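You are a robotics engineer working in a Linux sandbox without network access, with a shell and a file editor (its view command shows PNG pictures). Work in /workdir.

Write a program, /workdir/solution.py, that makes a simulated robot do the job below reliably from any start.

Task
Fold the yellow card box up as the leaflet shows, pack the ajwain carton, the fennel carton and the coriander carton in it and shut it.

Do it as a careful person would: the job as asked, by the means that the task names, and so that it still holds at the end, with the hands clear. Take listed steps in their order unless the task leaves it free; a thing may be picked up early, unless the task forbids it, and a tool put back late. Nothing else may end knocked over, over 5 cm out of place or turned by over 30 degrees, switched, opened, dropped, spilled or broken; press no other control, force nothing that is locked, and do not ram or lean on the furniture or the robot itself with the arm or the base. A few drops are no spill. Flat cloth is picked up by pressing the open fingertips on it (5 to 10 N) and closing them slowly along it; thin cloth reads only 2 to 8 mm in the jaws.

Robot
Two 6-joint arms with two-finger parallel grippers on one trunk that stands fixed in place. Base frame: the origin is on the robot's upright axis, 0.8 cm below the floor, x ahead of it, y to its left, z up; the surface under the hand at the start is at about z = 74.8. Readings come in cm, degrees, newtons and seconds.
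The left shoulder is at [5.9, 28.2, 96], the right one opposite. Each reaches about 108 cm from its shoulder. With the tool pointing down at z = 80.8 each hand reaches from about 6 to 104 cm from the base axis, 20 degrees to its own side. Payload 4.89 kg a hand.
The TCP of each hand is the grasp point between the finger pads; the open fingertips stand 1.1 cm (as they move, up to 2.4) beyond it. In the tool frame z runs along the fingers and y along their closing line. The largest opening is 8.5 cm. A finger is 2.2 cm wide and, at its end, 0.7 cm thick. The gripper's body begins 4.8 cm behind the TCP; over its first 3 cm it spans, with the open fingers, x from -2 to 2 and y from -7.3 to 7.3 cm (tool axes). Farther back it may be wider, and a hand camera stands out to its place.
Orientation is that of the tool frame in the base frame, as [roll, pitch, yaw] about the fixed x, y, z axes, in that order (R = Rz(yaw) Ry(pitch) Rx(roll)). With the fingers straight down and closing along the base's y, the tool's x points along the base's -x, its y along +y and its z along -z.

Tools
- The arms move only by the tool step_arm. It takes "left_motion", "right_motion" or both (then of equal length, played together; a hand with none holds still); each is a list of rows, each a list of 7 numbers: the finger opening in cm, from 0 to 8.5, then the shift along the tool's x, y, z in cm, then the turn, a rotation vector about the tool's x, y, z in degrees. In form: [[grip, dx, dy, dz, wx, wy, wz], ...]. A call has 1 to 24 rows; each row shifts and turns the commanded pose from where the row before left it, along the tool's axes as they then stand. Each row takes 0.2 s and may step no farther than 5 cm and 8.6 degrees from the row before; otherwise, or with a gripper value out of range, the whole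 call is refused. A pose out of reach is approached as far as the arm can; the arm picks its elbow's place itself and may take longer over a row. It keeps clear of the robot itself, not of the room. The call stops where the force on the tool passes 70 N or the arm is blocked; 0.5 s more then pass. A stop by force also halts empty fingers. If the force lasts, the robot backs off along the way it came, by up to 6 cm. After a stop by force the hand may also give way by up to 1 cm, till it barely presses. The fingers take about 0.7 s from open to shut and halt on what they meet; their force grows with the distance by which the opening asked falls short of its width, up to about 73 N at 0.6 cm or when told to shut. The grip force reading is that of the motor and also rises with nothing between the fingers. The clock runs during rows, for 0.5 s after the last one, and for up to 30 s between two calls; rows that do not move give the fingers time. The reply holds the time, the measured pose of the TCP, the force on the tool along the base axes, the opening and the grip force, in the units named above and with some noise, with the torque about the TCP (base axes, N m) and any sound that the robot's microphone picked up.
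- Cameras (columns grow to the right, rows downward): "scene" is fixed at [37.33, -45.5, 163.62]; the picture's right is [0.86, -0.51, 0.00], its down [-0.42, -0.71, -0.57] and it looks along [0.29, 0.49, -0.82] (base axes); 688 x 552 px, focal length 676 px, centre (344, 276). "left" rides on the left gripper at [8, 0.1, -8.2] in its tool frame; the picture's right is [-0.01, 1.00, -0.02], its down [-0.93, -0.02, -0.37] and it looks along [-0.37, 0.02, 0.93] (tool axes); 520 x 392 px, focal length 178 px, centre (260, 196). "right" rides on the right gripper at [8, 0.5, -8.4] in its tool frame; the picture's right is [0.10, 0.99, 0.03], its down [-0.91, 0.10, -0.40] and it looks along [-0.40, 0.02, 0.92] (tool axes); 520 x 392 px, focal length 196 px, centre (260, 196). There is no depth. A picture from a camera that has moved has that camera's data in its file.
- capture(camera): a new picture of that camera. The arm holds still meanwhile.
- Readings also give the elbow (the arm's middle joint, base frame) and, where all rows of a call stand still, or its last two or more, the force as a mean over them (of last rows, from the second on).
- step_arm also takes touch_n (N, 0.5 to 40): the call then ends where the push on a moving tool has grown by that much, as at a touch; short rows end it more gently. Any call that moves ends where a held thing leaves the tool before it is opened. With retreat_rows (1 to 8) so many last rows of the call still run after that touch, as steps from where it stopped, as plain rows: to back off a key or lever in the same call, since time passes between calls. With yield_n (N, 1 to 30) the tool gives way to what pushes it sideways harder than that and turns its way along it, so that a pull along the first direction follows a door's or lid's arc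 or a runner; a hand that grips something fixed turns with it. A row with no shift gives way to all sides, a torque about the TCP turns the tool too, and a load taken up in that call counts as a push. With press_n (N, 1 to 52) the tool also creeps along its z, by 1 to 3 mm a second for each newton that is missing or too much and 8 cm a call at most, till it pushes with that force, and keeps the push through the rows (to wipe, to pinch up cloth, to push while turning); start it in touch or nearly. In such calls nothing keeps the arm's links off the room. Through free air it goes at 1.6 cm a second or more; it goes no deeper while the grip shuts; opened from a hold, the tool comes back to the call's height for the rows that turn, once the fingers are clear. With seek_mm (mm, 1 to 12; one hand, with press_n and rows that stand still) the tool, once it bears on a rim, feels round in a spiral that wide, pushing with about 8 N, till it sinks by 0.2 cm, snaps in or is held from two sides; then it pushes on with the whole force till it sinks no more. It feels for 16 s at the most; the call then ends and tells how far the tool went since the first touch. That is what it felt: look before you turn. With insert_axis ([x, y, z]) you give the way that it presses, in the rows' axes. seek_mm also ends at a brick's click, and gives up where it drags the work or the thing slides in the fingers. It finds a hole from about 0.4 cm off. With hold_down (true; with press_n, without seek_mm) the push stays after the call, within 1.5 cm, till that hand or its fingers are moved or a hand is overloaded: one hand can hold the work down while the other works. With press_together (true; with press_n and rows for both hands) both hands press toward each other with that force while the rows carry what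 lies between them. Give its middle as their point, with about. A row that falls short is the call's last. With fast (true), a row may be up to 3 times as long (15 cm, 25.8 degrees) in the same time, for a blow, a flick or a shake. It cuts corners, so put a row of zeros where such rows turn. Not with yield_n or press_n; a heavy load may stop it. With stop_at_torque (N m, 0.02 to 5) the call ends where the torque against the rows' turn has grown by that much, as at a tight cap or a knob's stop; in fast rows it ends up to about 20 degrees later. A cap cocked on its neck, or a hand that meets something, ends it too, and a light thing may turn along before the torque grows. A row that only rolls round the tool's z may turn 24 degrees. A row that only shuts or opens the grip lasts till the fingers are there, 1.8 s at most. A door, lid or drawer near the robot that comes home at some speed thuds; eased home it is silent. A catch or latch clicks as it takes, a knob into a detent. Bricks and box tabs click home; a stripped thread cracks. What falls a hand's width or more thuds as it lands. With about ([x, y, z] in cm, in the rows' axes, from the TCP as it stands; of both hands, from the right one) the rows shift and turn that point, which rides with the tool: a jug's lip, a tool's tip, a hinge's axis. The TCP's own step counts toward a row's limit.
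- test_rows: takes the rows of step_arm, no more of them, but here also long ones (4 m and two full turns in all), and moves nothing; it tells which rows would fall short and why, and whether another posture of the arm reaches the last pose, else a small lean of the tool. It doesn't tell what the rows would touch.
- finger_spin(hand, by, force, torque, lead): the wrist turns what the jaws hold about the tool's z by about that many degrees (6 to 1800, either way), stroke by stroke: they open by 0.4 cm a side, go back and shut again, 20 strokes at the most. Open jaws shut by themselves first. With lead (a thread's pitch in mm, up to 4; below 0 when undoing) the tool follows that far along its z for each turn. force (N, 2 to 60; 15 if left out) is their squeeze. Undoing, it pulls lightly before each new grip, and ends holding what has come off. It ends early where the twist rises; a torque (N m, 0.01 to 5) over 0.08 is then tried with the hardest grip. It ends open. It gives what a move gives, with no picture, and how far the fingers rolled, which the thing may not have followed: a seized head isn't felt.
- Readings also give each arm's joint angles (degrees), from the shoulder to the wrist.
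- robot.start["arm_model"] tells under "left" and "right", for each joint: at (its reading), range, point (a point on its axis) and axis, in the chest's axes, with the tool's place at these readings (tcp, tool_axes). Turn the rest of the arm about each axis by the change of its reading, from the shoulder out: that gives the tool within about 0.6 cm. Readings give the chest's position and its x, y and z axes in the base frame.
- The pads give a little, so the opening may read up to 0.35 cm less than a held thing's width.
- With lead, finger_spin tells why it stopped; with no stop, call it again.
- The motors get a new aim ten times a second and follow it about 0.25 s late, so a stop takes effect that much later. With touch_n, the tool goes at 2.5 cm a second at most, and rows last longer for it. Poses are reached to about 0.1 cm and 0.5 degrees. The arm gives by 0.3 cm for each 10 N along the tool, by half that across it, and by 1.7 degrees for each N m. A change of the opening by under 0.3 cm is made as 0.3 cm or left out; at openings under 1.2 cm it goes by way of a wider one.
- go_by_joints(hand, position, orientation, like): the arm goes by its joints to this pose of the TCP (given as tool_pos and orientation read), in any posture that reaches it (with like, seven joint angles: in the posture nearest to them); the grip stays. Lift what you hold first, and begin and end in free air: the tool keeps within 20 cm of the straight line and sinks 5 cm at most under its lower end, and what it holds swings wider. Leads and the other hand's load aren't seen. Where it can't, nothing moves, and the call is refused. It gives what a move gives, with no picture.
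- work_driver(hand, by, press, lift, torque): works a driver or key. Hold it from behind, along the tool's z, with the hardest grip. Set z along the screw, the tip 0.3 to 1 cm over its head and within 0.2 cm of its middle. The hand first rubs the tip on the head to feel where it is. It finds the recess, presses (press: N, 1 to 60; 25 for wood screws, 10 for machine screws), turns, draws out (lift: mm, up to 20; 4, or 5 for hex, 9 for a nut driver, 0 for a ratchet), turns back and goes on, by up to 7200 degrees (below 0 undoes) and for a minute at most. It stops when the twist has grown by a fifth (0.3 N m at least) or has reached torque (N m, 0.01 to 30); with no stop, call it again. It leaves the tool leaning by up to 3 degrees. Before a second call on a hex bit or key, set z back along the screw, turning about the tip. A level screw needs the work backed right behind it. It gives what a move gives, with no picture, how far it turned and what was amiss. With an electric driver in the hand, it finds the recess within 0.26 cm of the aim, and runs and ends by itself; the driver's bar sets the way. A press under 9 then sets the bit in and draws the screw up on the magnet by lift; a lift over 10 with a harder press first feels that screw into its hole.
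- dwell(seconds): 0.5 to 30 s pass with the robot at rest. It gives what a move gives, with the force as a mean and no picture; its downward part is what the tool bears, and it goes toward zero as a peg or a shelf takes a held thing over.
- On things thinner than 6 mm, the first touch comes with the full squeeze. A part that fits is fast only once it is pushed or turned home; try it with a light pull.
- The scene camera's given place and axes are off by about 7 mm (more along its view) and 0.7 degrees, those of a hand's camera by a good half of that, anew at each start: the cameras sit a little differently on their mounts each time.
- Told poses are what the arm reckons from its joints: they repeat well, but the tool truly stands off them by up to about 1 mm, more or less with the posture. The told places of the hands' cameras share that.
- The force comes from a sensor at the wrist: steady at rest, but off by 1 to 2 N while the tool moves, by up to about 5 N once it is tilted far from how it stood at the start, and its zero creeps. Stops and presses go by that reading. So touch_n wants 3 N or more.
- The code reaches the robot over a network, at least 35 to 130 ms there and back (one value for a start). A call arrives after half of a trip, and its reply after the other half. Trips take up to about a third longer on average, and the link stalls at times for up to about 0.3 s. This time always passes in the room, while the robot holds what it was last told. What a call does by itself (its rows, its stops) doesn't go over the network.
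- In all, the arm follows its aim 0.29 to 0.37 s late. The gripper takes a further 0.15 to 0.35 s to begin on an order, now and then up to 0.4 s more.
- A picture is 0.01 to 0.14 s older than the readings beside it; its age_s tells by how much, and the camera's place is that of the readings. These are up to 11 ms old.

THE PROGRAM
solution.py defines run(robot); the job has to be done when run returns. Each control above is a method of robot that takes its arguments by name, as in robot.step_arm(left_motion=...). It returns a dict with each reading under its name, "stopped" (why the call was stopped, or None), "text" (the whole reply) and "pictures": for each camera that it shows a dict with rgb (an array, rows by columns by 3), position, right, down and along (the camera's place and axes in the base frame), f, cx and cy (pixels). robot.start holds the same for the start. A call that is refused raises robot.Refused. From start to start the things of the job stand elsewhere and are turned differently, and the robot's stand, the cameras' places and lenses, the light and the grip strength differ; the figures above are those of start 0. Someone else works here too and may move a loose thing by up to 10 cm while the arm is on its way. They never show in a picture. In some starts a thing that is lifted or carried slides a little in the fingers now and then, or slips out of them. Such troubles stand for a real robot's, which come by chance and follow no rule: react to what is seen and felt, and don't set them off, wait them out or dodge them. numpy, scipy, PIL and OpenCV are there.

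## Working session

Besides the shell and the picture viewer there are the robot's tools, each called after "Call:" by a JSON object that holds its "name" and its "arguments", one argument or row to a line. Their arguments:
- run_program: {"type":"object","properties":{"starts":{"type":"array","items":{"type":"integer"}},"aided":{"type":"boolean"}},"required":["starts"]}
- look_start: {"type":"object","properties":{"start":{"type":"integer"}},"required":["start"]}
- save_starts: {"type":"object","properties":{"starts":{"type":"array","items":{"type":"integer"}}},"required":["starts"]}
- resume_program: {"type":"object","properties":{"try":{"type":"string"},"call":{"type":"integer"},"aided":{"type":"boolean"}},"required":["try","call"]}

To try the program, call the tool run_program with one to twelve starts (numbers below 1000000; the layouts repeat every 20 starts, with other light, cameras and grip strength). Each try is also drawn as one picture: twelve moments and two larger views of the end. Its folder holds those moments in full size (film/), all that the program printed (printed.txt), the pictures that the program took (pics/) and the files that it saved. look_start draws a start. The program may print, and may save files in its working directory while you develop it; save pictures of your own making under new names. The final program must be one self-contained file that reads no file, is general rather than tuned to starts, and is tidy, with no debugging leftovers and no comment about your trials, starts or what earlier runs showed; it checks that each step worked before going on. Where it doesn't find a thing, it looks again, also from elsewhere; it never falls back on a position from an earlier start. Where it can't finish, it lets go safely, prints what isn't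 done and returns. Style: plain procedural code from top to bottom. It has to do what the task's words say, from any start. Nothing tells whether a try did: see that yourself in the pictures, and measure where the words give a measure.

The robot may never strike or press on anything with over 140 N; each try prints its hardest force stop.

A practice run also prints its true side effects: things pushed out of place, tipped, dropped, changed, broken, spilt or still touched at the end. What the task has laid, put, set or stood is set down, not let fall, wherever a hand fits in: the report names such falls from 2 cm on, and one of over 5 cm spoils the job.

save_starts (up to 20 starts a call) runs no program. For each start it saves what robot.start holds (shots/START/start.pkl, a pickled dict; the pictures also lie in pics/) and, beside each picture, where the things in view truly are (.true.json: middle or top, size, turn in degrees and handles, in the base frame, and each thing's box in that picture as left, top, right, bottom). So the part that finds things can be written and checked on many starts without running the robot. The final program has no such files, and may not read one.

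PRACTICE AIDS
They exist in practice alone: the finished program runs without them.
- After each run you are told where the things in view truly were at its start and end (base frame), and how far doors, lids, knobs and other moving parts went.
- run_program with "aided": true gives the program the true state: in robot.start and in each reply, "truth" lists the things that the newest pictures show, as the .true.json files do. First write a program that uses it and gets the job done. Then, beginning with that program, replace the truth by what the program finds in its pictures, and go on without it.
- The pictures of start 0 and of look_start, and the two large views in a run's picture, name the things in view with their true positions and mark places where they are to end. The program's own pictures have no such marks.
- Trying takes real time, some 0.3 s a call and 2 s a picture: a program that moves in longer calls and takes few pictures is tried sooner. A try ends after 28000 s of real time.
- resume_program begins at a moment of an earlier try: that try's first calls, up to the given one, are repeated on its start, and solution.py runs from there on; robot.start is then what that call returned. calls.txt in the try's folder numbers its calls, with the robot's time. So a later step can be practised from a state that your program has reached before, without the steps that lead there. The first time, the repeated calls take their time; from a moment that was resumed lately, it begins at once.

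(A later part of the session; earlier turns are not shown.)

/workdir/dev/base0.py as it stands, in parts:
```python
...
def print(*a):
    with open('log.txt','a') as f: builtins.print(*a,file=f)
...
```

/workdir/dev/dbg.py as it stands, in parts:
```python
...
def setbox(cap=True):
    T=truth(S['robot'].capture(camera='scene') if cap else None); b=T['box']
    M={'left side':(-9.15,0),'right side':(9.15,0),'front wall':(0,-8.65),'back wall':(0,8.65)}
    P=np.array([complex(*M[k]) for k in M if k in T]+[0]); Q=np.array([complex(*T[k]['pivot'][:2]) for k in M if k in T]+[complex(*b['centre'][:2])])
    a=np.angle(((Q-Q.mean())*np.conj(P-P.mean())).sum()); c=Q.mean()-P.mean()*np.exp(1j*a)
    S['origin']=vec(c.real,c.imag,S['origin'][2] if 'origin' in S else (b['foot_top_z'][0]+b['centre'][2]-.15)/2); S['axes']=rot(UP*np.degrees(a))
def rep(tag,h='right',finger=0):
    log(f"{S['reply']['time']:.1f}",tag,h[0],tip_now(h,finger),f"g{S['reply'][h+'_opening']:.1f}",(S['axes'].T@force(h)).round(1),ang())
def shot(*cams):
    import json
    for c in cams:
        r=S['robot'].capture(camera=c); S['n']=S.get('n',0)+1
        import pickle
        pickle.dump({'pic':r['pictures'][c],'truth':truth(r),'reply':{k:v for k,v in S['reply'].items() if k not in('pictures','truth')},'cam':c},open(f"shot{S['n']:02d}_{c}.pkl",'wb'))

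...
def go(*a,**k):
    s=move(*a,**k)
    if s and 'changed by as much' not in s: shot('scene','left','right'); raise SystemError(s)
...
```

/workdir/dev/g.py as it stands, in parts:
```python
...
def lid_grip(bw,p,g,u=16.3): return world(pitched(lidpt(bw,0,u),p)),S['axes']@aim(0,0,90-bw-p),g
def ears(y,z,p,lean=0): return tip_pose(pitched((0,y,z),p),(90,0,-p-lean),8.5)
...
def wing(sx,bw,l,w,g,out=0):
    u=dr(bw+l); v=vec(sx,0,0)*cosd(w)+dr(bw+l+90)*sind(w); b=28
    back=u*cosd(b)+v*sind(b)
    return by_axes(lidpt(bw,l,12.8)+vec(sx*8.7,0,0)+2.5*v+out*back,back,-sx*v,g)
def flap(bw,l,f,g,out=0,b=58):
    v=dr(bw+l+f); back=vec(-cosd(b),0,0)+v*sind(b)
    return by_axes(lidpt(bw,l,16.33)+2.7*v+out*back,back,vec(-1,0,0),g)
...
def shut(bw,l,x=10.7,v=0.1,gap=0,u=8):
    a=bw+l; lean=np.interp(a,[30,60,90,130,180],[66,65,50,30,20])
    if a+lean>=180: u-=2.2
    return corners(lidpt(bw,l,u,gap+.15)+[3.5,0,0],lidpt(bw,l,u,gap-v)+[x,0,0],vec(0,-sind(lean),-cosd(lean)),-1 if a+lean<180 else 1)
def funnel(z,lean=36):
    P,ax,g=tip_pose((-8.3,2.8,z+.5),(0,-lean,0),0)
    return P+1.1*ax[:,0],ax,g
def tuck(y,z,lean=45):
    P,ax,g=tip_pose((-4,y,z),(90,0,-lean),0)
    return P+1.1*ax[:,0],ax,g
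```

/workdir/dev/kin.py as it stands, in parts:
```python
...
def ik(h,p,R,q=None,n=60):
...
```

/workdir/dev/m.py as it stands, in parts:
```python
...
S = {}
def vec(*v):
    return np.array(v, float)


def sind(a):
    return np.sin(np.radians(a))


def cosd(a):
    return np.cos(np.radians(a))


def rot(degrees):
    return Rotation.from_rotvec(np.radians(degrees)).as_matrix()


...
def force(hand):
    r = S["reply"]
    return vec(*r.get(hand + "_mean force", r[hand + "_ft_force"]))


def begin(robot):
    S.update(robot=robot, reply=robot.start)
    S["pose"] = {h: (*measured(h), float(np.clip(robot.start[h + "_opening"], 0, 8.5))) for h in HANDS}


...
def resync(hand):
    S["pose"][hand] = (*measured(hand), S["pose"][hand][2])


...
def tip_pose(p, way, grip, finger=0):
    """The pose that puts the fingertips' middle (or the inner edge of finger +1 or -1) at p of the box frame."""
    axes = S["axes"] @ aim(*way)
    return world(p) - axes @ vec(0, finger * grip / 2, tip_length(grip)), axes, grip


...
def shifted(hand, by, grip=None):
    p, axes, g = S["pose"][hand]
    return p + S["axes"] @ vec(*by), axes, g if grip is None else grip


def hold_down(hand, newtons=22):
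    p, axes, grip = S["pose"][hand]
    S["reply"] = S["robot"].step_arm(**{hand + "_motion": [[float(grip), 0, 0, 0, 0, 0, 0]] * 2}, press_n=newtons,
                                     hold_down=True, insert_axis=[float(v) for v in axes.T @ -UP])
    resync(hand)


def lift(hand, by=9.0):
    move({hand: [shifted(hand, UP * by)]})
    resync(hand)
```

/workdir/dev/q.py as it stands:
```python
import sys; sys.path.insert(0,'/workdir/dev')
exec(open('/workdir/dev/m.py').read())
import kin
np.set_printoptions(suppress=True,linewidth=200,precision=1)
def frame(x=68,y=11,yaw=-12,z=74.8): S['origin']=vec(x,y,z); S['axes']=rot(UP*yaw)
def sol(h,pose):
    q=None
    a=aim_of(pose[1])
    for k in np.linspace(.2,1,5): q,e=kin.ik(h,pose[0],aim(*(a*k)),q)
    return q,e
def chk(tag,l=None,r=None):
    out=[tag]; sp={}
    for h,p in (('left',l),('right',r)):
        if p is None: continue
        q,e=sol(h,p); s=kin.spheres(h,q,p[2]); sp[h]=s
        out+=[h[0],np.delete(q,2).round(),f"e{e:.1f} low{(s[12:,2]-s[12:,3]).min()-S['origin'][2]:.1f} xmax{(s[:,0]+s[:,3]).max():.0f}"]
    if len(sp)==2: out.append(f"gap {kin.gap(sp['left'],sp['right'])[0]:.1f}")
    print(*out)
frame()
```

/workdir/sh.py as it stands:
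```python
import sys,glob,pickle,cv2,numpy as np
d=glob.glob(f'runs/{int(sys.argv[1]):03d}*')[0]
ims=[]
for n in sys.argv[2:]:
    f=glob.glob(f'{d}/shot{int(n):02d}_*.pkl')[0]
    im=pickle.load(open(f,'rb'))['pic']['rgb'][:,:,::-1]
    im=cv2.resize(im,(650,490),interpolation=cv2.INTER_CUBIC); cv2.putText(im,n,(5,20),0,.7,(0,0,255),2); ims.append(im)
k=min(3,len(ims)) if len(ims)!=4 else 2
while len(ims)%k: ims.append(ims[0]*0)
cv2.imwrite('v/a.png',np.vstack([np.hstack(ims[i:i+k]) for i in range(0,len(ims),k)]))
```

```bash
cd /workdir && python3 - <<'E'
s=open('dev/g.py').read()
i=s.index('def tuck')
s=s[:i]+'''def tuck(y,z,lean=50,x=-3):
    return tip_pose((x,y-.7*cosd(lean),z-.7*sind(lean)),(0,0,-lean),0)
'''
open('dev/g.py','w').write(s)
E
cat > dev/e25.py <<'E'
def run(robot):
    begin(robot); setbox()
    bw=37
    go({'right':[funnel(12),funnel(5.1)],'left':[shut(bw,0,gap=2,u=14)]}); hold_down('right',25); rep('hold')
    go({'left':[shut(bw+5,0,u=14),shut(55,0,u=12),shut(63,0,u=10),shut(72,2),shut(80,5),shut(90,8),shut(90,15),shut(90,22)]}); rep('22','left',-1)
    go({'left':[shut(90,24,10.5,1.1),shut(90,26,10.2,2.2),shut(90,28,9.5,2.2),shut(90,30,8.8,2.2)]}); rep('30','left',-1)
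    go({'left':[shut(90,l,8.8,2.2) for l in (38,42,46,52,58)]}); rep(58,'left',-1)
    go({'left':[shut(90,60,10,1.5),shut(90,64),shut(90,70)]}); rep(70,'left',-1)
    resync('right')
    go({'right':[shifted('right',(-2,0,2)),shifted('right',(-3,-12,4)),tuck(-12,9),tuck(-9.5,8)]}); shot('scene','right'); rep('front')
    go({'right':[tuck(-6.6,8)],'left':[shut(90,73)]}); shot('right'); rep('tuck')
    go({'right':[tuck(-6.9,7.2)],'left':[shut(90,77)]}); shot('right'); rep('in','left',-1)
    go({'right':[tuck(-7.2,6.7)],'left':[shut(90,81)]}); shot('right'); rep('in','left',-1)
    if np.linalg.norm(force('left'))>15: shot('left','scene','right'); return
    go({'right':[tuck(-14,10)]}); rep('left it','left',-1)
    for l in (84,89,92,95):
        go({'left':[shut(90,l)]}); rep(l,'left',-1)
    S['reply']=robot.dwell(seconds=3); rep('held','left',-1)
    lift('left',10); shot('left','right','scene'); rep('free','left')
    go({'left':[shifted('left',(0,15,10))]})
    go({'right':[tip_pose((0,-7,9),(90,0,-10),6),tip_pose((0,-7,6.5),(90,0,-10),6)]})
    go({'right':[tip_pose((0,-7,4),(90,0,-10),6)]},.3,touch_n=10); rep('pressed')
    lift('right',15); shot('right','scene'); rep('free')
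    S['reply']=robot.dwell(seconds=10); rep('later','left')
E
./mk e25
```

```text
(no output)
```

Call:
{"name": "resume_program", "arguments": {
  "try": "031_start0",
  "call": 190,
  "aided": true
}}

```text
start 0: the program ran to its end; ended at 415 s after 33 calls; force stops 0; side effects: none; picture: runs/034_start0/film.png
truly, at the start (base frame, cm): yellow card box middle [68.0, 10.9, 74.9], turned -12.0 degrees; ajwain carton middle [63.7, -15.2, 75.9], turned 126.0 degrees; yellow card box inside top [68.0, 11.0, 75.1], turned -12.0 degrees; fennel carton middle [72.9, -29.4, 75.9], turned 29.0 degrees; coriander carton middle [61.8, -26.1, 75.9], turned -106.0 degrees; yellow card box lid middle [72.5, 32.0, 74.9], turned to 0.0 degrees (shut 90.0, open 0.0); yellow card box back wall middle [70.3, 21.7, 74.9], turned to -0.0 degrees (shut 90.0, open 0.0); yellow card box left lid wing middle [62.2, 34.5, 74.9], turned to 0.0 degrees (shut 90.0, open 0.0); yellow card box left back ear middle [59.0, 24.1, 74.9], turned to 0.0 degrees (shut 90.0, open 0.0); yellow card box lid flap middle [74.6, 41.9, 74.9], turned to 0.0 degrees (shut 90.0, open 0.0); yellow card box right lid wing middle [82.9, 30.1, 74.9], turned to 0.0 degrees (shut 90.0, open 0.0); yellow card box right back ear middle [81.6, 19.2, 74.9], turned to 0.0 degrees (shut 90.0, open 0.0); yellow card box left side middle [56.7, 13.3, 74.9], turned to 0.0 degrees (shut 90.0, open 0.0); yellow card box right side middle [79.3, 8.5, 74.9], turned to 0.0 degrees (shut 90.0, open 0.0); yellow card box front wall middle [65.7, 0.0, 74.9], turned to -0.0 degrees (shut 90.0, open 0.0); yellow card box left front ear middle [54.3, 2.3, 74.9], turned to -0.0 degrees (shut 90.0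, open 0.0)
truly, at the end (base frame, cm): ajwain carton middle [63.7, -15.2, 75.9], turned 126.0 degrees; fennel carton middle [72.9, -29.4, 75.9], turned 29.0 degrees; coriander carton middle [61.8, -26.1, 75.9], turned -106.0 degrees; yellow card box wall top middle [66.6, 2.3, 79.7], turned to 87.7 degrees (shut 90.0, open 0.0); yellow card box lid middle [65.0, 11.2, 79.4], turned to 94.8 degrees (shut 90.0, open 0.0); yellow card box inner wall middle [66.5, 2.6, 77.4], turned to 91.4 degrees (shut 90.0, open 0.0); yellow card box front wall middle [66.7, 1.9, 77.3], turned to 89.4 degrees (shut 90.0, open 0.0); yellow card box lid flap middle [66.5, 3.1, 77.1], turned to 84.9 degrees (shut 90.0, open 0.0); yellow card box right lid wing middle [73.7, 12.5, 77.5], turned to 87.8 degrees (shut 90.0, open 0.0); yellow card box left lid wing middle [56.4, 9.4, 77.5], turned to 87.9 degrees (shut 90.0, open 0.0); yellow card box right side middle [74.2, 12.1, 77.3], turned to 89.9 degrees (shut 90.0, open 0.0); yellow card box left side middle [56.2, 8.9, 77.3], turned to 90.5 degrees (shut 90.0, open 0.0); yellow card box back wall middle [63.6, 19.1, 77.3], turned to 87.5 degrees (shut 90.0, open 0.0); leaflet middle [103.4, 5.1, 88.0], turned -99.0 degrees
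truly, parts that move: yellow card box lid turns from 90 (shut) to 0 (open) degrees: 0 at the start, -0.2 to 94.8 on the way, 94.8 at the end; yellow card box back wall turns from 90 (shut) to 0 (open) degrees: -0 at the start, -0 to 90.5 on the way, 87.5 at the end; yellow card box left lid wing turns from 90 (shut) to 0 (open) degrees: 0 at the start, 0 to 102.6 on the way, 87.9 at the end; yellow card box left back ear turns from 90 (shut) to 0 (open) degrees: 0 at the start, 0 to 90 on the way, 89.4 at the end; yellow card box lid flap turns from 90 (shut) to 0 (open) degrees: 0 at the start, 0 to 109.6 on the way, 84.9 at the end; yellow card box right lid wing turns from 90 (shut) to 0 (open) degrees: 0 at the start, 0 to 91 on the way, 87.8 at the end; yellow card box right back ear turns from 90 (shut) to 0 (open) degrees: 0 at the start, 0 to 90 on the way, 89.4 at the end; yellow card box left side turns from 90 (shut) to 0 (open) degrees: 0 at the start, 0 to 90.5 on the way, 90.5 at the end
```

```bash
cd /workdir && ./lg
```

```text
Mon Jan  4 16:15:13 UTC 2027
/workdir/runs/034_start0
371.5 hold r [-9.18  2.78  5.  ] g0.0 [-2.3  0.2 16. ] bw=37 fw=89 lbe=86 llw=80 ls=90 lf=79 rbe=86 rlw=80 rs=90 wt=88 | [-0.   0.   0.1] 10
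373.8 22 l [ 3.47  6.77 11.84] g7.2 [2.5 1.8 0.5] bw=90 fw=89 lbe=90 llw=80 ls=90 l=20 lf=79 rbe=90 rlw=80 rs=90 wt=88 | [0.1 0.  0.1] 10
376.4 30 l [ 3.66  5.72 11.45] g5.8 [ 3.6  1.6 -0.5] bw=90 fw=89 lbe=90 llw=80 ls=90 l=28 lf=79 rbe=90 rlw=90 rs=90 wt=88 | [0.1 0.  0.1] 10
378.1 58 l [3.5  3.01 9.07] g5.8 [3.8 0.2 1.8] bw=90 fw=89 lbe=90 llw=99 ls=90 l=55 lf=79 rbe=90 rlw=91 rs=90 wt=88 | [ 0.  -0.1  0.1] 9
379.8 70 l [3.39 2.34 7.78] g7.3 [0.5 1.3 4.2] bw=90 fw=89 lbe=90 llw=103 ls=90 l=66 lf=79 rbe=90 rlw=88 rs=90 wt=88 | [ 0.  -0.1  0.1] 9
383.2 front r [ -2.89 -10.01   6.23] g0.0 [ 5.1  2.8 -0.2] bw=90 fw=89 lbe=90 llw=88 ls=90 l=68 lf=79 rbe=90 rlw=88 rs=90 wt=88 | [ 0.1 -0.1  0.1] 9
384.2 tuck r [-2.91 -7.12  6.18] g0.0 [ 5.5  1.3 -2.8] bw=90 fw=89 lbe=90 llw=88 ls=90 l=66 lf=109 rbe=90 rlw=88 rs=90 wt=88 | [ 0.1 -0.1  0.1] 9
385.2 in l [3.5  2.08 7.18] g7.2 [1.4 0.5 4.5] bw=90 fw=89 lbe=90 llw=88 ls=90 l=72 lf=108 rbe=90 rlw=88 rs=90 wt=88 | [ 0.1 -0.1  0.1] 9
386.1 in l [3.4  2.01 6.77] g7.3 [1.2 0.6 5.6] bw=90 fw=89 lbe=90 llw=88 ls=90 l=77 lf=108 rbe=90 rlw=88 rs=90 wt=88 | [ 0.1 -0.2  0.1] 9
387.3 left it l [3.47 1.94 6.58] g7.2 [1.6 1.  2.8] bw=86 fw=89 lbe=89 llw=88 ls=90 l=82 lf=91 rbe=89 rlw=88 rs=90 wt=88 | [ 0.  -0.7  0.1] 10
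388.2 84 l [3.47 1.91 6.34] g7.2 [ 1.6 -1.3  4. ] bw=87 fw=89 lbe=89 llw=88 ls=90 l=85 lf=91 rbe=89 rlw=88 rs=90 wt=88 | [ 0.  -0.7  0.1] 10
389.1 89 l [3.47 1.89 5.78] g7.2 [ 1.2 -0.8  3.5] bw=87 fw=89 lbe=89 llw=88 ls=90 l=90 lf=89 rbe=89 rlw=88 rs=90 wt=88 | [ 0.1 -0.6  0.1] 10
390.1 92 l [3.47 1.86 5.46] g7.2 [ 1.6 -0.4  3.5] bw=87 fw=89 lbe=89 llw=88 ls=90 l=92 lf=87 rbe=89 rlw=88 rs=90 wt=88 | [ 0.1 -0.5  0.1] 10
391.0 95 l [3.49 1.84 5.24] g7.2 [ 1.2 -0.1  4.7] bw=88 fw=89 lbe=89 llw=88 ls=90 l=95 lf=85 rbe=89 rlw=88 rs=90 wt=88 | [ 0.1 -0.5  0.1] 10
394.6 held l [3.49 1.84 5.24] g7.2 [ 1.4 -0.4  4.7] bw=88 fw=89 lbe=89 llw=88 ls=90 l=95 lf=85 rbe=89 rlw=88 rs=90 wt=88 | [ 0.1 -0.5  0.1] 10
395.9 free l [ 7.04  1.94 14.82] g7.2 [ 1.5  0.1 -0.9] bw=88 fw=89 lbe=89 llw=88 ls=90 l=95 lf=85 rbe=89 rlw=88 rs=90 wt=88 | [ 0.1 -0.5  0.1] 10
402.9 pressed r [ 0.24 -7.04  4.61] g6.0 [0.5 1.1 2. ] bw=88 fw=89 iw=91 llw=88 ls=90 l=95 lf=85 rlw=88 rs=90 wt=88
404.4 free r [ 0.3  -7.09 19.55] g6.0 [ 1.2  1.1 -0.9] bw=88 fw=89 iw=91 llw=88 ls=90 l=95 lf=85 rlw=88 rs=90 wt=88
415.1 later l [ 7.02 16.9  24.89] g7.2 [ 1.3 -0.4 -0.5] bw=88 fw=89 iw=91 llw=88 ls=90 l=95 lf=85 rlw=88 rs=90 wt=88
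```

```bash
cd /workdir
cat top.py rect.py dev/kin.py; python3 - <<'E'
import json,glob
for s in range(20):
    T={}
    for f in glob.glob(f'shots/{s}/pics/*.true.json'):
        t=json.load(open(f)); t=t['things'] if isinstance(t,dict) else t
        for x in t: T[x['name']]=x
    print(s,[(k.replace('yellow card ','')[:7],[round(v) for v in x['centre'][:2]],round(x.get('yaw',0))) for k,x in T.items() if not k.startswith('yellow card box ')])
E
```

```text
import pickle,cv2,numpy as np,json
ims=[]
for s in range(20):
    d=pickle.load(open(f'shots/{s}/start.pkl','rb'))
    b=[t for t in json.load(open(f'shots/{s}/pics/000_scene.true.json'))['things'] if t['name']=='yellow card box'][0]
    p=d['pictures']['left']
    y,x=np.meshgrid(np.arange(100,-60,-.4),np.arange(125,25,-.4))
    X=np.stack([x,y,0*x+b['foot_top_z'][1]],-1)-p['position']
    z=np.maximum(X@p['along'],.01)
    im=cv2.remap(p['rgb'],(p['cx']+p['f']*(X@p['right'])/z).astype('f4'),(p['cy']+p['f']*(X@p['down'])/z).astype('f4'),cv2.INTER_LINEAR)[:,:,::-1].copy()
    for xx in (50,100): cv2.line(im,(0,int((125-xx)/.4)),(400,int((125-xx)/.4)),(0,255,0))
    for yy in (0,50): cv2.line(im,(int((100-yy)/.4),0),(int((100-yy)/.4),250),(0,255,0))
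    cv2.putText(im,str(s),(360,30),0,.8,(0,0,255),2); ims.append(im)
cv2.imwrite('v/a.png',np.vstack([np.hstack(ims[k:k+5]) for k in range(0,20,5)]))
import pickle,cv2,numpy as np,json
for s in [6,9]:
    d=pickle.load(open(f'shots/{s}/start.pkl','rb'))
    b=json.load(open(f'shots/{s}/pics/000_scene.true.json'))['things'][0]
    p=d['pictures']['scene']; a=np.radians(b['yaw'])
    u,v=np.meshgrid(np.arange(-22,37,.04),np.arange(-17,17,.04))
    X=np.stack([b['centre'][0]+np.cos(a)*v-np.sin(a)*u,b['centre'][1]+np.sin(a)*v+np.cos(a)*u,0*u+b['foot_top_z'][1]],-1)-p['position']
    z=X@p['along']
    im=cv2.remap(p['rgb'],(p['cx']+p['f']*(X@p['right'])/z).astype('f4'),(p['cy']+p['f']*(X@p['down'])/z).astype('f4'),cv2.INTER_CUBIC)
    cv2.imwrite(f'v/rect{s}.png',im[:,:,::-1])
import numpy as np,pickle
from scipy.spatial.transform import Rotation as Rot
D0=pickle.load(open('/workdir/shots/0/start.pkl','rb'))
AM=D0['arm_model']; CH=np.array([0,0,96.])
def fk(h,q):
    m=AM[h]; R=np.eye(3); t=np.zeros(3); P=[];A=[]
    for i in range(7):
        p=np.array(m['point'][i]); a=np.array(m['axis'][i])
        P.append(R@p+t+CH); A.append(R@a)
        Ri=Rot.from_rotvec(a*np.radians(q[i]-m['at'][i])).as_matrix()
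        t=t+R@(p-Ri@p); R=R@Ri
    return R@m['tcp']+t+CH, R@np.array(m['tool_axes']).T,np.array(P),np.array(A)
def ik(h,p,R,q=None,n=60):
    q=np.array(AM[h]['at'] if q is None else q,float); rg=np.array(AM[h]['range'])
    for _ in range(n):
        x,Rx,P,A=fk(h,q)
        e=np.r_[p-x,20*Rot.from_matrix(R@Rx.T).as_rotvec()]
        if np.linalg.norm(e)<0.02: break
        J=np.vstack([np.cross(A,x-P).T,20*A.T])
        dq=np.degrees(J.T@np.linalg.solve(J@J.T+0.5*np.eye(6),e))
        q=np.clip(q+dq/max(1,abs(dq).max()/15),rg[:,0],rg[:,1])
    return q,np.linalg.norm(e)
def ext(g): return np.interp(g,[0,2,4,6,8.5],[2.37,2.39,2.21,1.88,1.07])
def hand_spheres(g):
    e=ext(g); s=[]
    for k in(1,-1):
        s+=[[0,k*(g/2+.3),e-.8,.9],[0,k*(g/2+.6),e-2.7,1.2],[0,k*(g/2+1.8),e-4.8,1.6],[0,k*(g/4+3.8),e/2-6,1.4],[0,k*5.8,-7-g/5,1.4],[0,k*(1+g/4),-5,2]]
    s+=[[0,0,-9.5,4.2],[0,0,-13,4],[0,0,-17,4],[0,0,-21,4.2],[0,0,-26,4.6],[8.3,0,-9.3,2.8],[-5,0,-9,1.8]]
    return np.array(s)
def spheres(h,q,g):
    x,R,P,A=fk(h,q); s=hand_spheres(g); s[:,:3]=s[:,:3]@R.T+x
    out=[s]
    w3=x-24.2*R[:,2]; lat=(P[5]-P[4]); lat/=np.linalg.norm(lat); f=(w3-P[5])/10
    for a,b,r in ((w3,P[5]-2*f,4.5),(P[5],P[4]-2*lat,4.5),(P[4],P[3],4.5),(P[3],P[3]+13*lat,6.5),(P[3]+13*lat,P[1],6)):
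        n=int(np.linalg.norm(b-a)/3)+2
        out.append(np.c_[np.linspace(a,b,n),np.full(n,r)])
    return np.vstack(out)
def gap(a,b):
    d=np.linalg.norm(a[:,None,:3]-b[None,:,:3],axis=2)-a[:,None,3]-b[None,:,3]
    i=np.unravel_index(d.argmin(),d.shape); return d.min(),i
if __name__=='__main__':
    D=np.diag([-1.,1,-1])
    for lean in (0,15,30,45):
        R=Rot.from_euler('x',lean,degrees=True).as_matrix()@Rot.from_euler('z',90,degrees=True).as_matrix()@D
        row=[]
        for x in (50,60,70,80,90):
            q=None
            for y in range(-10,80,2):
                q,e=ik('right',np.array([x,y,77.]),R,q)
                if e>0.1 or q[3]<15: break
            row.append((x,y-2))
        print(lean,row)
0 [('box', [68, 11], -12), ('ajwain ', [64, -15], 126), ('fennel ', [73, -29], 29), ('coriand', [62, -26], -106)]
1 [('box', [62, 1], -3), ('ajwain ', [61, -36], -145), ('fennel ', [52, -33], 45), ('coriand', [75, -26], 135)]
2 [('box', [67, 8], 5), ('ajwain ', [86, -13], -97), ('fennel ', [56, -16], -95), ('coriand', [71, -16], -121)]
3 [('box', [76, 18], 4), ('ajwain ', [57, -15], 77), ('fennel ', [68, -12], -6), ('coriand', [90, -16], -146)]
4 [('box', [65, 18], 57), ('ajwain ', [53, -7], 34), ('fennel ', [71, -9], 157), ('coriand', [53, -28], 162)]
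5 [('box', [65, 32], -7), ('ajwain ', [54, 7], -105), ('fennel ', [59, -6], 87), ('coriand', [88, -1], -56), ('leaflet', [96, 45], -81)]
6 [('box', [66, 6], -4), ('ajwain ', [66, -24], -17), ('fennel ', [48, -15], -10), ('coriand', [76, -17], 58)]
7 [('box', [68, 8], -17), ('ajwain ', [50, -16], -168), ('fennel ', [57, -43], -62), ('coriand', [65, -33], -177)]
8 [('box', [58, 18], 58), ('ajwain ', [72, -4], 128), ('fennel ', [56, -20], -97), ('coriand', [59, -6], -120), ('leaflet', [94, 35], -89)]
9 [('box', [74, 11], -10), ('ajwain ', [58, -15], -170), ('fennel ', [84, -27], -15), ('coriand', [67, -30], 61)]
10 [('box', [77, 27], 5), ('ajwain ', [86, -3], -112), ('fennel ', [72, -1], -70), ('coriand', [62, -5], -107)]
11 [('box', [60, 13], -177), ('ajwain ', [77, -26], 26), ('fennel ', [57, -31], -112), ('coriand', [41, -34], -66)]
12 [('box', [69, 9], -5), ('ajwain ', [51, -30], -144), ('fennel ', [51, -12], -44), ('coriand', [62, -20], -142)]
13 [('box', [61, 26], -24), ('ajwain ', [85, -7], 125), ('fennel ', [62, -10], 26), ('coriand', [71, 4], -126), ('leaflet', [96, 39], -76)]
14 [('box', [65, 20], -127), ('ajwain ', [80, -26], -37), ('fennel ', [75, -18], -168), ('coriand', [92, -24], 90)]
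15 [('box', [68, 23], 36), ('ajwain ', [88, -13], -62), ('fennel ', [74, -11], -6), ('coriand', [75, -29], 58)]
16 [('box', [78, 32], -5), ('ajwain ', [66, 4], -170), ('fennel ', [75, -16], 174), ('coriand', [76, 1], -79)]
17 [('box', [72, -9], -8), ('ajwain ', [61, -46], 78), ('fennel ', [51, -30], 80), ('coriand', [51, -46], 51)]
18 [('box', [73, 6], 8), ('ajwain ', [78, -23], -96), ('fennel ', [65, -25], 29), ('coriand', [56, -17], 94)]
19 [('box', [76, 23], -5), ('ajwain ', [82, -4], 104), ('fennel ', [60, -16], 53), ('coriand', [76, -16], 98)]
```

```bash
cd /workdir && python3 top.py
```

```text
(no output)
```

View /workdir/v/a.png

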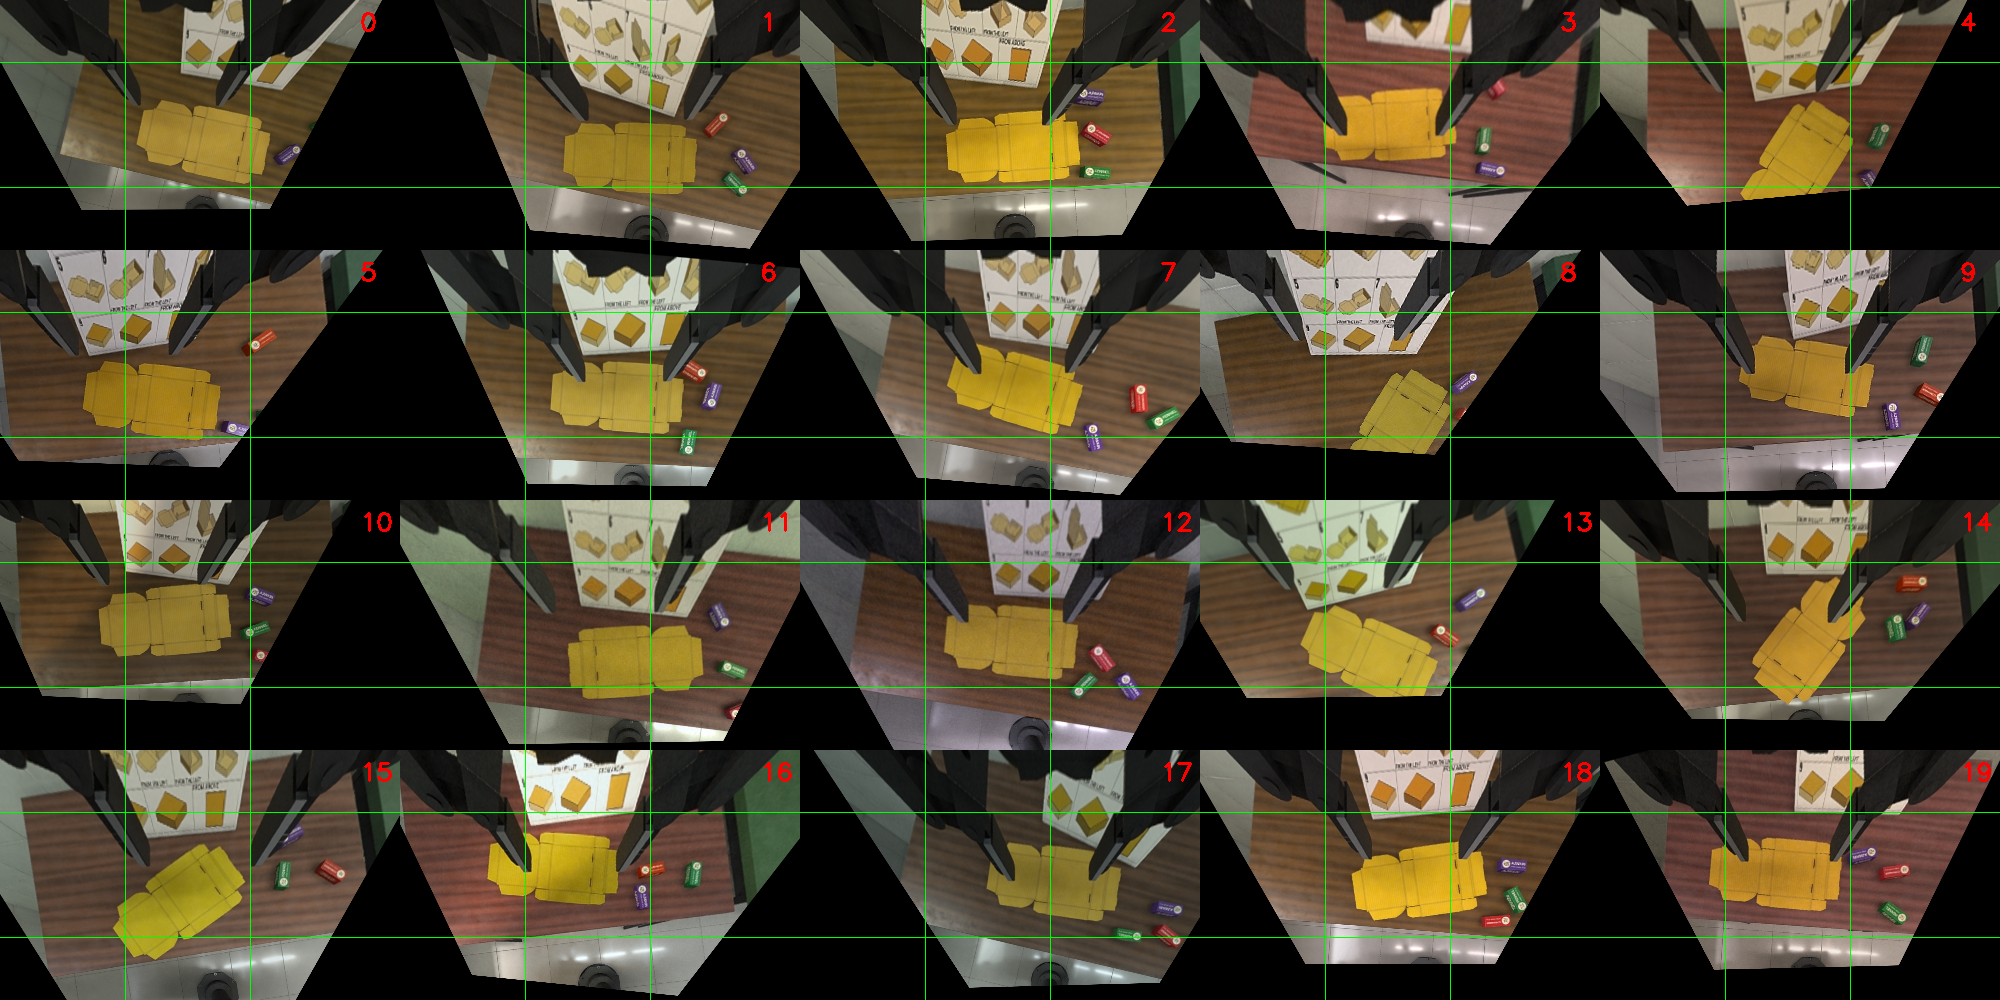

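```bash
cd /workdir && for r in runs/0*; do echo $r $(ls $r | grep shot | sed 's/shot//;s/.pkl//;s/_scene/s/;s/_left/l/;s/_right/r/' | tr '\n' ' '); done; python3 sh.py 12 1 2 3 4 5 6
```

```text
runs/002_start0
runs/003_start0
runs/004_start0
runs/005_start0
runs/006_start0
runs/007_start0 01r 02r 03r 04l 05s 06r 07l 08s
runs/008_start0 01r 02r 03r 04l 05s 06r 07l 08s
runs/009_start0 01r 02r 03r 04l 05s 06r 07l 08s
runs/010_start0 01r 02l 03s
runs/011_start0 01r 02l 03s 04r 05l 06s
runs/012_start0 01l 02l 03r 04l 05r 06l 07r 08s
runs/013_start0 01r 02r 03r 04r 05l 06r 07s
runs/014_start0 01r 02r 03r 04r 05l 06r 07s
runs/015_start0 01r 02l 03r 04l 05r 06l 07l 08l 09r 10s
runs/016_start0 01r 02l 03r 04l 05r 06l 07l 08l 09r 10s
runs/017_start0 01l 02r 03l 04r 05s
runs/018_start0 01l 02r 03l 04r 05s
runs/019_start0 01l 02r 03s 04l 05r 06s 07l 08r 09s
runs/020_start0 01l 02r 03s 04l 05r 06s 07l 08r 09s
runs/021_start0 01s 02r 03l 04l 05l 06s 07r 08l
runs/022_start0 01l 02l 03s 04r 05l 06s 07r
runs/023_start0 01r 02s 03l 04s 05s 06r 07l 08s 09r
runs/024_start0 01l 02r 03l 04s 05r 06s 07r 08l 09s 10r
runs/025_start0 01s 02l 03r
runs/026_start0 01r 02r 03s 04r 05l 06s 07r
runs/027_start0 01r 02r 03s 04s 05l 06r
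runs/028_start0 01l 02s 03r 04r 05s 06r 07l 08s 09l 10l 11l 12l 13s
runs/029_start0 01s 02l 03r
runs/030_start0 01s 02l 03r
runs/031_start0 01l 02r 03r 04s 05l 06l 07r 08r 09s 10l 11l 12l 13l 14s 15l 16r 17r 18s 19r 20l 21s 22r
runs/032_start0 01r 02s 03s 04r 05l 06s 07r 08s 09r 10r 11r 12l 13r 14s
runs/033_start0 01r 02s 03s 04r 05l 06s 07r 08s 09r 10r 11r 12l 13r 14s
runs/034_start0 01s 02r 03r 04r 05r 06l 07r 08s 09r 10s
```

View /workdir/v/a.png

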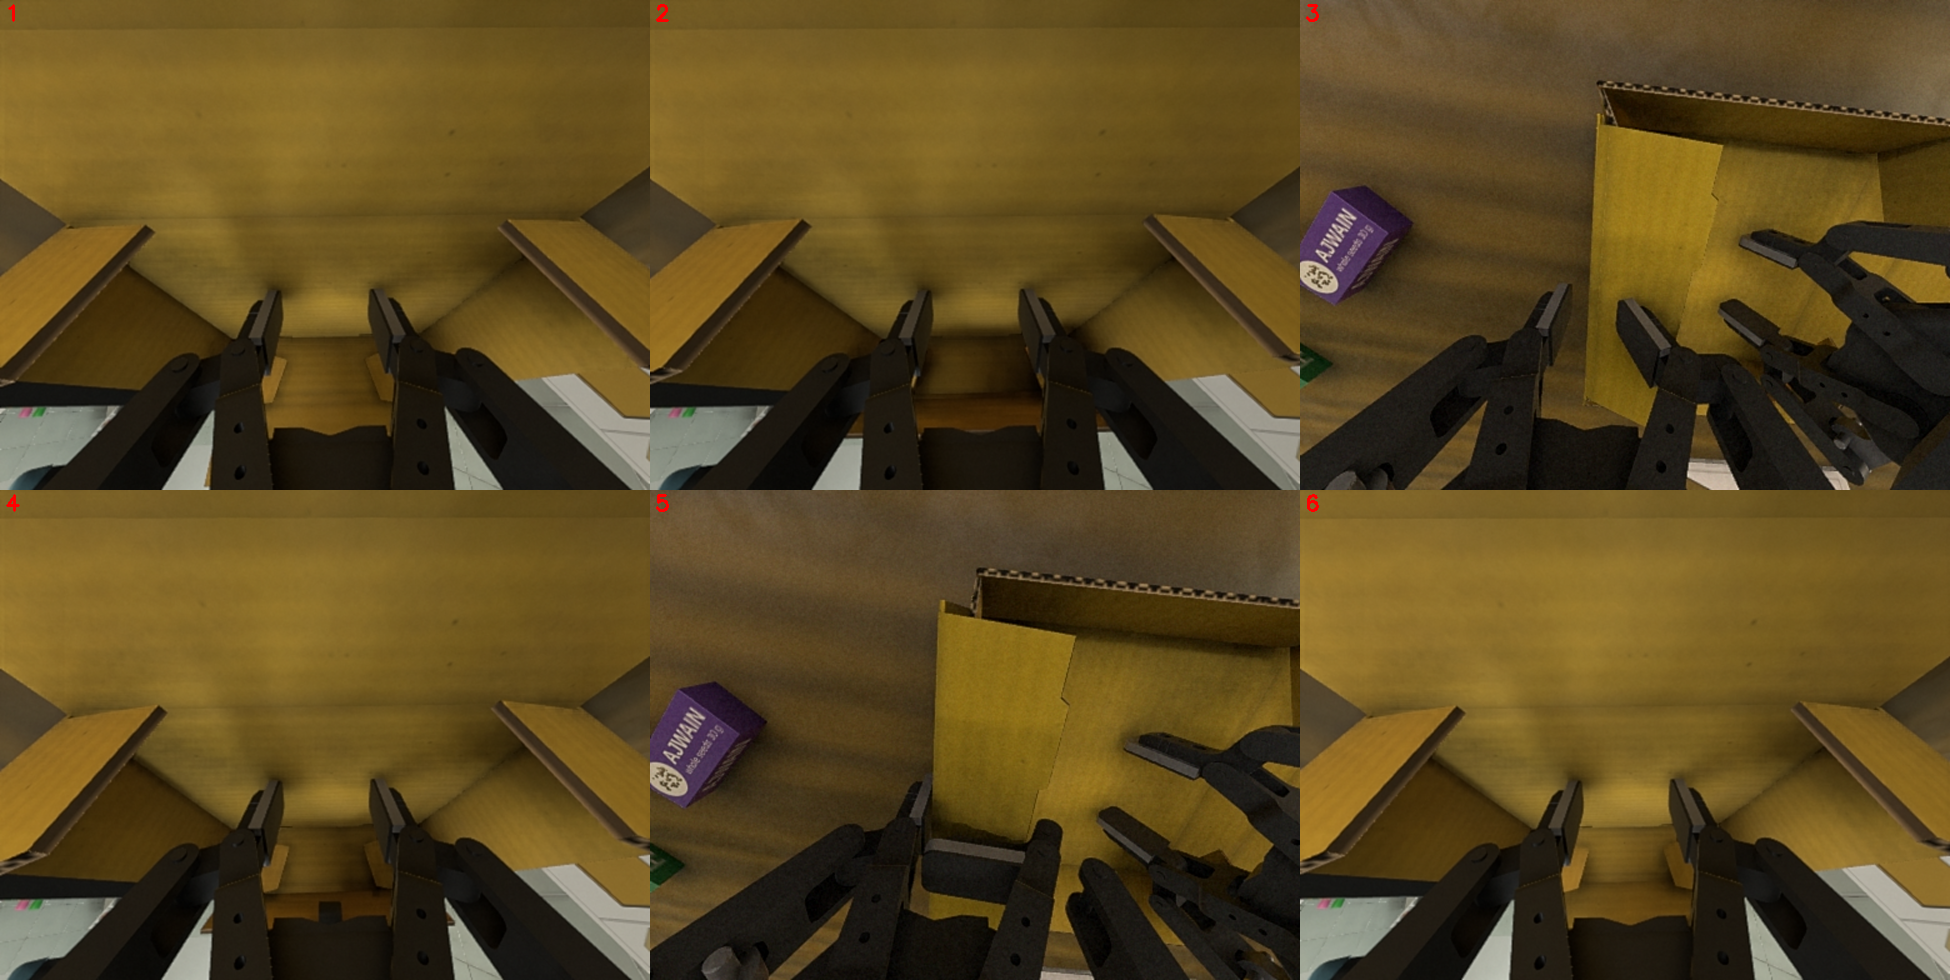

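```bash
cd /workdir && python3 - <<'E'
import pickle
D=pickle.load(open('shots/0/start.pkl','rb'))
for k,v in D['arm_model']['left'].items(): print(k,v)
print(D.keys())
for s in range(0,20,2):
    D=pickle.load(open(f'shots/{s}/start.pkl','rb'))
    print(s,D['left_tool_pos'],D['right_tool_pos'],D['left_orientation'],D['chest position'],D['arm_model']['left']['point'][1],[ (round(p['f']),p['rgb'].shape[:2]) for p in D['pictures'].values()])
print({k:v for k,v in D['pictures']['left'].items() if k!='rgb'})
E
cat > dev/r1.py <<'E'
exec(open('/workdir/dev/q.py').read()); exec(open('/workdir/dev/g.py').read())
def ear(sx,sy,spin,a,h=2.2,lean=8):
    return tip_pose(vec(sx*9.15, sy*8.32, 0.15)+ rot(vec(0, sx*lean, 0)) @ vec(-sx*4.0*sind(a), sy*4.0*cosd(a), h),(spin + sx*sy*a, sx*lean, 0),1)
K={'R far ear':('right',lambda:ear(1,-1,90,100,8)),'R far ear0':('right',lambda:ear(1,-1,90,30,8)),'R sweep':('right',lambda:ears(12,8,22)),'R swept':('right',lambda:ears(7.6,7,0,8)),
'R pack':('right',lambda:tip_pose((5,1,9),(90,0,0),4)),
'L far side':('left',lambda:tip_pose((14.5,0,8),(-90,12,0),4)),'L lid':('left',lambda:lid_grip(0,22,7,24)),'L lid91':('left',lambda:lid_grip(91,0,0)),'L lid52':('left',lambda:lid_grip(52,0,7,24)),
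'L farwing':('left',lambda:wing(1,38,0,0,6,6)),'L nearwing139':('left',lambda:wing(-1,38,0,139,0)),'L flap':('left',lambda:flap(38,0,0,6,7,100)),'L flap134':('left',lambda:flap(38,0,134,0,0,100)),'L flap80':('left',lambda:flap(38,0,80,0,7,100)),'L shut':('left',lambda:shut(37,0,gap=2,u=14))}
for k,(h,f) in K.items():
    print(k)
    for yaw in (-15,0,15):
        row=[]
        for y in (-10,0,10,20,30):
            q=None; ok=[]
            for x in range(50,92,2):
                frame(x,y,yaw); p=f()
                q,e=sol(h,p) if q is None else kin.ik(h,p[0],p[1],q,25)
                if e<.1 and q[3]>15: ok.append(x)
                elif ok: break
            row.append(f'{y}:{ok[0]}-{ok[-1]}' if ok else f'{y}:none ')
        print('   ',yaw,*row)
E
time python3 dev/r1.py
```

```text
at [0.49, 17.68, 0.0, 88.62, 106.29, 89.98, 0.49]
range [[-170.0, 170.0], [-95.0, 112.0], [0.0, 0.0], [2.0, 164.0], [-66.0, 273.0], [-170.0, 170.0], [-175.0, 175.0]]
point [[6.0, 42.0, 0.0], [5.88, 28.2, 0.0], [5.88, 28.2, 0.0], [18.9, 41.19, 40.49], [56.52, 40.87, 29.49], [56.42, 28.17, 29.49], [66.41, 28.08, 19.49]]
axis [[0.0, 0.0, -1.0], [0.0085, 1.0, 0.0], [0.0, 0.0, 0.0], [0.0085, 1.0, 0.0], [-0.0085, -1.0, 0.0], [1.0, -0.0085, -0.0002], [0.0002, 0.0003, 1.0]]
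slides [False, False, False, False, False, False, False]
tcp [66.41, 28.08, 5.28]
tool_axes [[-1.0, -0.0001, 0.0002], [-0.0001, 1.0, -0.0003], [-0.0002, -0.0003, -1.0]]
dict_keys(['stopped', 'text', 'time', 'left_tool_pos', 'left_orientation', 'left_ft_force', 'left_ft_torque', 'left_opening', 'left_finger_force', 'left_joint angles', 'left_elbow', 'right_tool_pos', 'right_orientation', 'right_ft_force', 'right_ft_torque', 'right_opening', 'right_finger_force', 'right_joint angles', 'right_elbow', 'chest position', 'chest axes', 'pictures', 'arm_model'])
0 [66.43, 28.09, 101.29] [68.16, -40.94, 106.89] [-180.0, 0.0, -180.0] [0.01, 0.01, 96.01] [5.88, 28.2, 0.0] [(676, (552, 688)), (196, (392, 520)), (178, (392, 520))]
2 [55.61, 21.81, 103.47] [65.8, -37.37, 103.95] [180.0, 0.0, 179.9] [0.01, -0.0, 96.0] [4.16, 28.32, 0.0] [(758, (552, 688)), (177, (392, 520)), (173, (392, 520))]
4 [67.34, 31.53, 102.42] [56.6, -27.99, 99.7] [180.0, 0.0, 180.0] [0.0, 0.0, 95.99] [6.67, 28.22, 0.0] [(569, (552, 688)), (183, (392, 520)), (185, (392, 520))]
6 [55.11, 10.4, 100.88] [57.89, -39.19, 98.58] [-180.0, -0.1, -179.9] [0.01, -0.01, 96.01] [1.39, 28.99, 0.0] [(646, (552, 688)), (164, (392, 520)), (193, (392, 520))]
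8 [67.79, 42.14, 105.62] [52.8, -18.74, 99.87] [180.0, 0.0, 180.0] [0.0, -0.0, 96.01] [9.02, 28.54, 0.0] [(758, (552, 688)), (188, (392, 520)), (187, (392, 520))]
10 [68.9, 38.84, 105.77] [55.46, -8.12, 99.97] [-180.0, 0.1, 179.9] [-0.01, -0.0, 96.0] [8.26, 28.39, 0.0] [(642, (552, 688)), (200, (392, 520)), (198, (392, 520))]
12 [54.46, 13.29, 107.32] [61.74, -32.61, 101.37] [-180.0, 0.0, 180.0] [-0.02, 0.01, 96.0] [1.99, 28.79, 0.0] [(702, (552, 688)), (166, (392, 520)), (171, (392, 520))]
14 [59.0, 25.75, 101.27] [53.09, -18.0, 107.04] [-180.0, 0.0, 180.0] [-0.01, -0.01, 95.99] [5.27, 28.22, 0.0] [(512, (552, 688)), (162, (392, 520)), (160, (392, 520))]
16 [55.6, 31.56, 104.37] [53.75, -15.86, 100.3] [180.0, 0.0, 180.0] [0.01, 0.02, 96.0] [6.83, 28.22, 0.0] [(625, (552, 688)), (181, (392, 520)), (177, (392, 520))]
18 [60.69, 15.97, 105.39] [67.32, -42.25, 101.0] [180.0, 0.2, 179.9] [0.0, -0.0, 96.0] [2.97, 28.54, 0.0] [(703, (552, 688)), (183, (392, 520)), (202, (392, 520))]
{'position': array([ 52.59,  15.7 , 113.74]), 'right': array([0.0184, 0.9983, 0.0555]), 'down': array([ 0.8988, -0.0408,  0.4365]), 'along': array([ 0.438 ,  0.0419, -0.898 ]), 'f': 201.5, 'cx': 260.0, 'cy': 196.0, 'age_s': 0.031}
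R far ear
    -15 -10:50-86 0:50-82 10:50-78 20:50-72 30:50-64
    0 -10:50-82 0:50-78 10:50-74 20:50-68 30:50-58
    15 -10:50-80 0:50-76 10:50-70 20:50-64 30:50-54
R far ear0
    -15 -10:50-86 0:50-82 10:50-78 20:50-74 30:50-66
    0 -10:50-82 0:50-78 10:50-74 20:50-68 30:50-60
    15 -10:50-78 0:50-74 10:50-70 20:50-64 30:50-54
R sweep
    -15 -10:50-90 0:50-86 10:50-80 20:50-72 30:50-62
    0 -10:50-90 0:50-86 10:50-80 20:50-72 30:50-62
    15 -10:50-90 0:50-86 10:50-80 20:50-72 30:50-62
R swept
    -15 -10:50-88 0:50-82 10:50-76 20:50-68 30:50-54
    0 -10:50-88 0:50-84 10:50-78 20:50-68 30:50-56
    15 -10:50-90 0:50-84 10:50-78 20:50-70 30:50-56
R pack
    -15 -10:50-84 0:50-80 10:50-74 20:50-66 30:50-56
    0 -10:50-84 0:50-80 10:50-74 20:50-66 30:50-54
    15 -10:50-84 0:50-80 10:50-74 20:50-64 30:50-52
L far side
    -15 -10:50-56 0:50-62 10:50-68 20:50-72 30:50-74
    0 -10:50-60 0:50-66 10:50-70 20:50-72 30:50-74
    15 -10:50-64 0:50-68 10:50-72 20:50-74 30:50-76
L lid
    -15 -10:50-78 0:50-76 10:50-74 20:50-70 30:50-64
    0 -10:50-90 0:50-90 10:50-90 20:50-84 30:50-78
    15 -10:50-90 0:50-90 10:50-90 20:50-90 30:50-90
L lid91
    -15 -10:50-80 0:50-84 10:50-88 20:50-90 30:50-90
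    0 -10:50-82 0:50-86 10:50-90 20:50-90 30:50-90
    15 -10:50-84 0:50-88 10:50-90 20:50-90 30:50-90
L lid52
    -15 -10:50-82 0:50-82 10:50-82 20:50-80 30:50-76
    0 -10:50-90 0:50-90 10:50-90 20:50-90 30:50-88
    15 -10:50-90 0:50-90 10:50-90 20:50-90 30:50-90
L farwing
    -15 -10:50-54 0:50-56 10:50-54 20:50-54 30:50-52
    0 -10:50-66 0:50-66 10:50-66 20:50-62 30:50-60
    15 -10:50-80 0:50-80 10:50-78 20:50-74 30:50-70
L nearwing139
    -15 -10:50-80 0:50-82 10:50-82 20:50-82 30:50-80
    0 -10:50-90 0:50-90 10:50-90 20:50-90 30:50-88
    15 -10:50-90 0:50-90 10:50-90 20:50-90 30:50-90
L flap
    -15 -10:50-74 0:50-72 10:50-70 20:50-68 30:50-64
    0 -10:50-88 0:50-88 10:50-84 20:50-80 30:50-76
    15 -10:50-90 0:50-90 10:50-90 20:50-90 30:50-90
L flap134
    -15 -10:50-66 0:50-74 10:50-82 20:50-62 30:none 
    0 -10:50-64 0:50-72 10:50-78 20:50-84 30:50-88
    15 -10:50-64 0:50-72 10:50-78 20:50-82 30:50-84
L flap80
    -15 -10:50-72 0:50-78 10:50-82 20:50-84 30:50-86
    0 -10:50-76 0:50-80 10:50-84 20:50-86 30:50-88
    15 -10:50-78 0:50-82 10:50-86 20:50-88 30:50-90
L shut
    -15 -10:50-74 0:50-74 10:50-72 20:50-70 30:50-66
    0 -10:50-90 0:50-88 10:50-86 20:50-82 30:50-78
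    15 -10:50-90 0:50-90 10:50-90 20:50-90 30:50-90
real	0m3.803s
user	0m3.814s
sys	0m0.070s
```

Call:
{"name": "save_starts", "arguments": {
  "starts": [20,21,22,23,24,25,26,27,28,29,30,31,32,33,34,35,36,37,38,39]
}}

```text
shots/20: start.pkl, pics/000_scene.true.json, pics/000_right.true.json, pics/000_left.true.json
shots/21: start.pkl, pics/000_scene.true.json, pics/000_right.true.json, pics/000_left.true.json
shots/22: start.pkl, pics/000_scene.true.json, pics/000_right.true.json, pics/000_left.true.json
shots/23: start.pkl, pics/000_scene.true.json, pics/000_right.true.json, pics/000_left.true.json
shots/24: start.pkl, pics/000_scene.true.json, pics/000_right.true.json, pics/000_left.true.json
shots/25: start.pkl, pics/000_scene.true.json, pics/000_right.true.json, pics/000_left.true.json
shots/26: start.pkl, pics/000_scene.true.json, pics/000_right.true.json, pics/000_left.true.json
shots/27: start.pkl, pics/000_scene.true.json, pics/000_right.true.json, pics/000_left.true.json
shots/28: start.pkl, pics/000_scene.true.json, pics/000_right.true.json, pics/000_left.true.json
shots/29: start.pkl, pics/000_scene.true.json, pics/000_right.true.json, pics/000_left.true.json
shots/30: start.pkl, pics/000_scene.true.json, pics/000_right.true.json, pics/000_left.true.json
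shots/31: start.pkl, pics/000_scene.true.json, pics/000_right.true.json, pics/000_left.true.json
shots/32: start.pkl, pics/000_scene.true.json, pics/000_right.true.json, pics/000_left.true.json
shots/33: start.pkl, pics/000_scene.true.json, pics/000_right.true.json, pics/000_left.true.json
shots/34: start.pkl, pics/000_scene.true.json, pics/000_right.true.json, pics/000_left.true.json
shots/35: start.pkl, pics/000_scene.true.json, pics/000_right.true.json, pics/000_left.true.json
shots/36: start.pkl, pics/000_scene.true.json, pics/000_right.true.json, pics/000_left.true.json
shots/37: start.pkl, pics/000_scene.true.json, pics/000_right.true.json, pics/000_left.true.json
shots/38: start.pkl, pics/000_scene.true.json, pics/000_right.true.json, pics/000_left.true.json
shots/39: start.pkl, pics/000_scene.true.json, pics/000_right.true.json, pics/000_left.true.json
```

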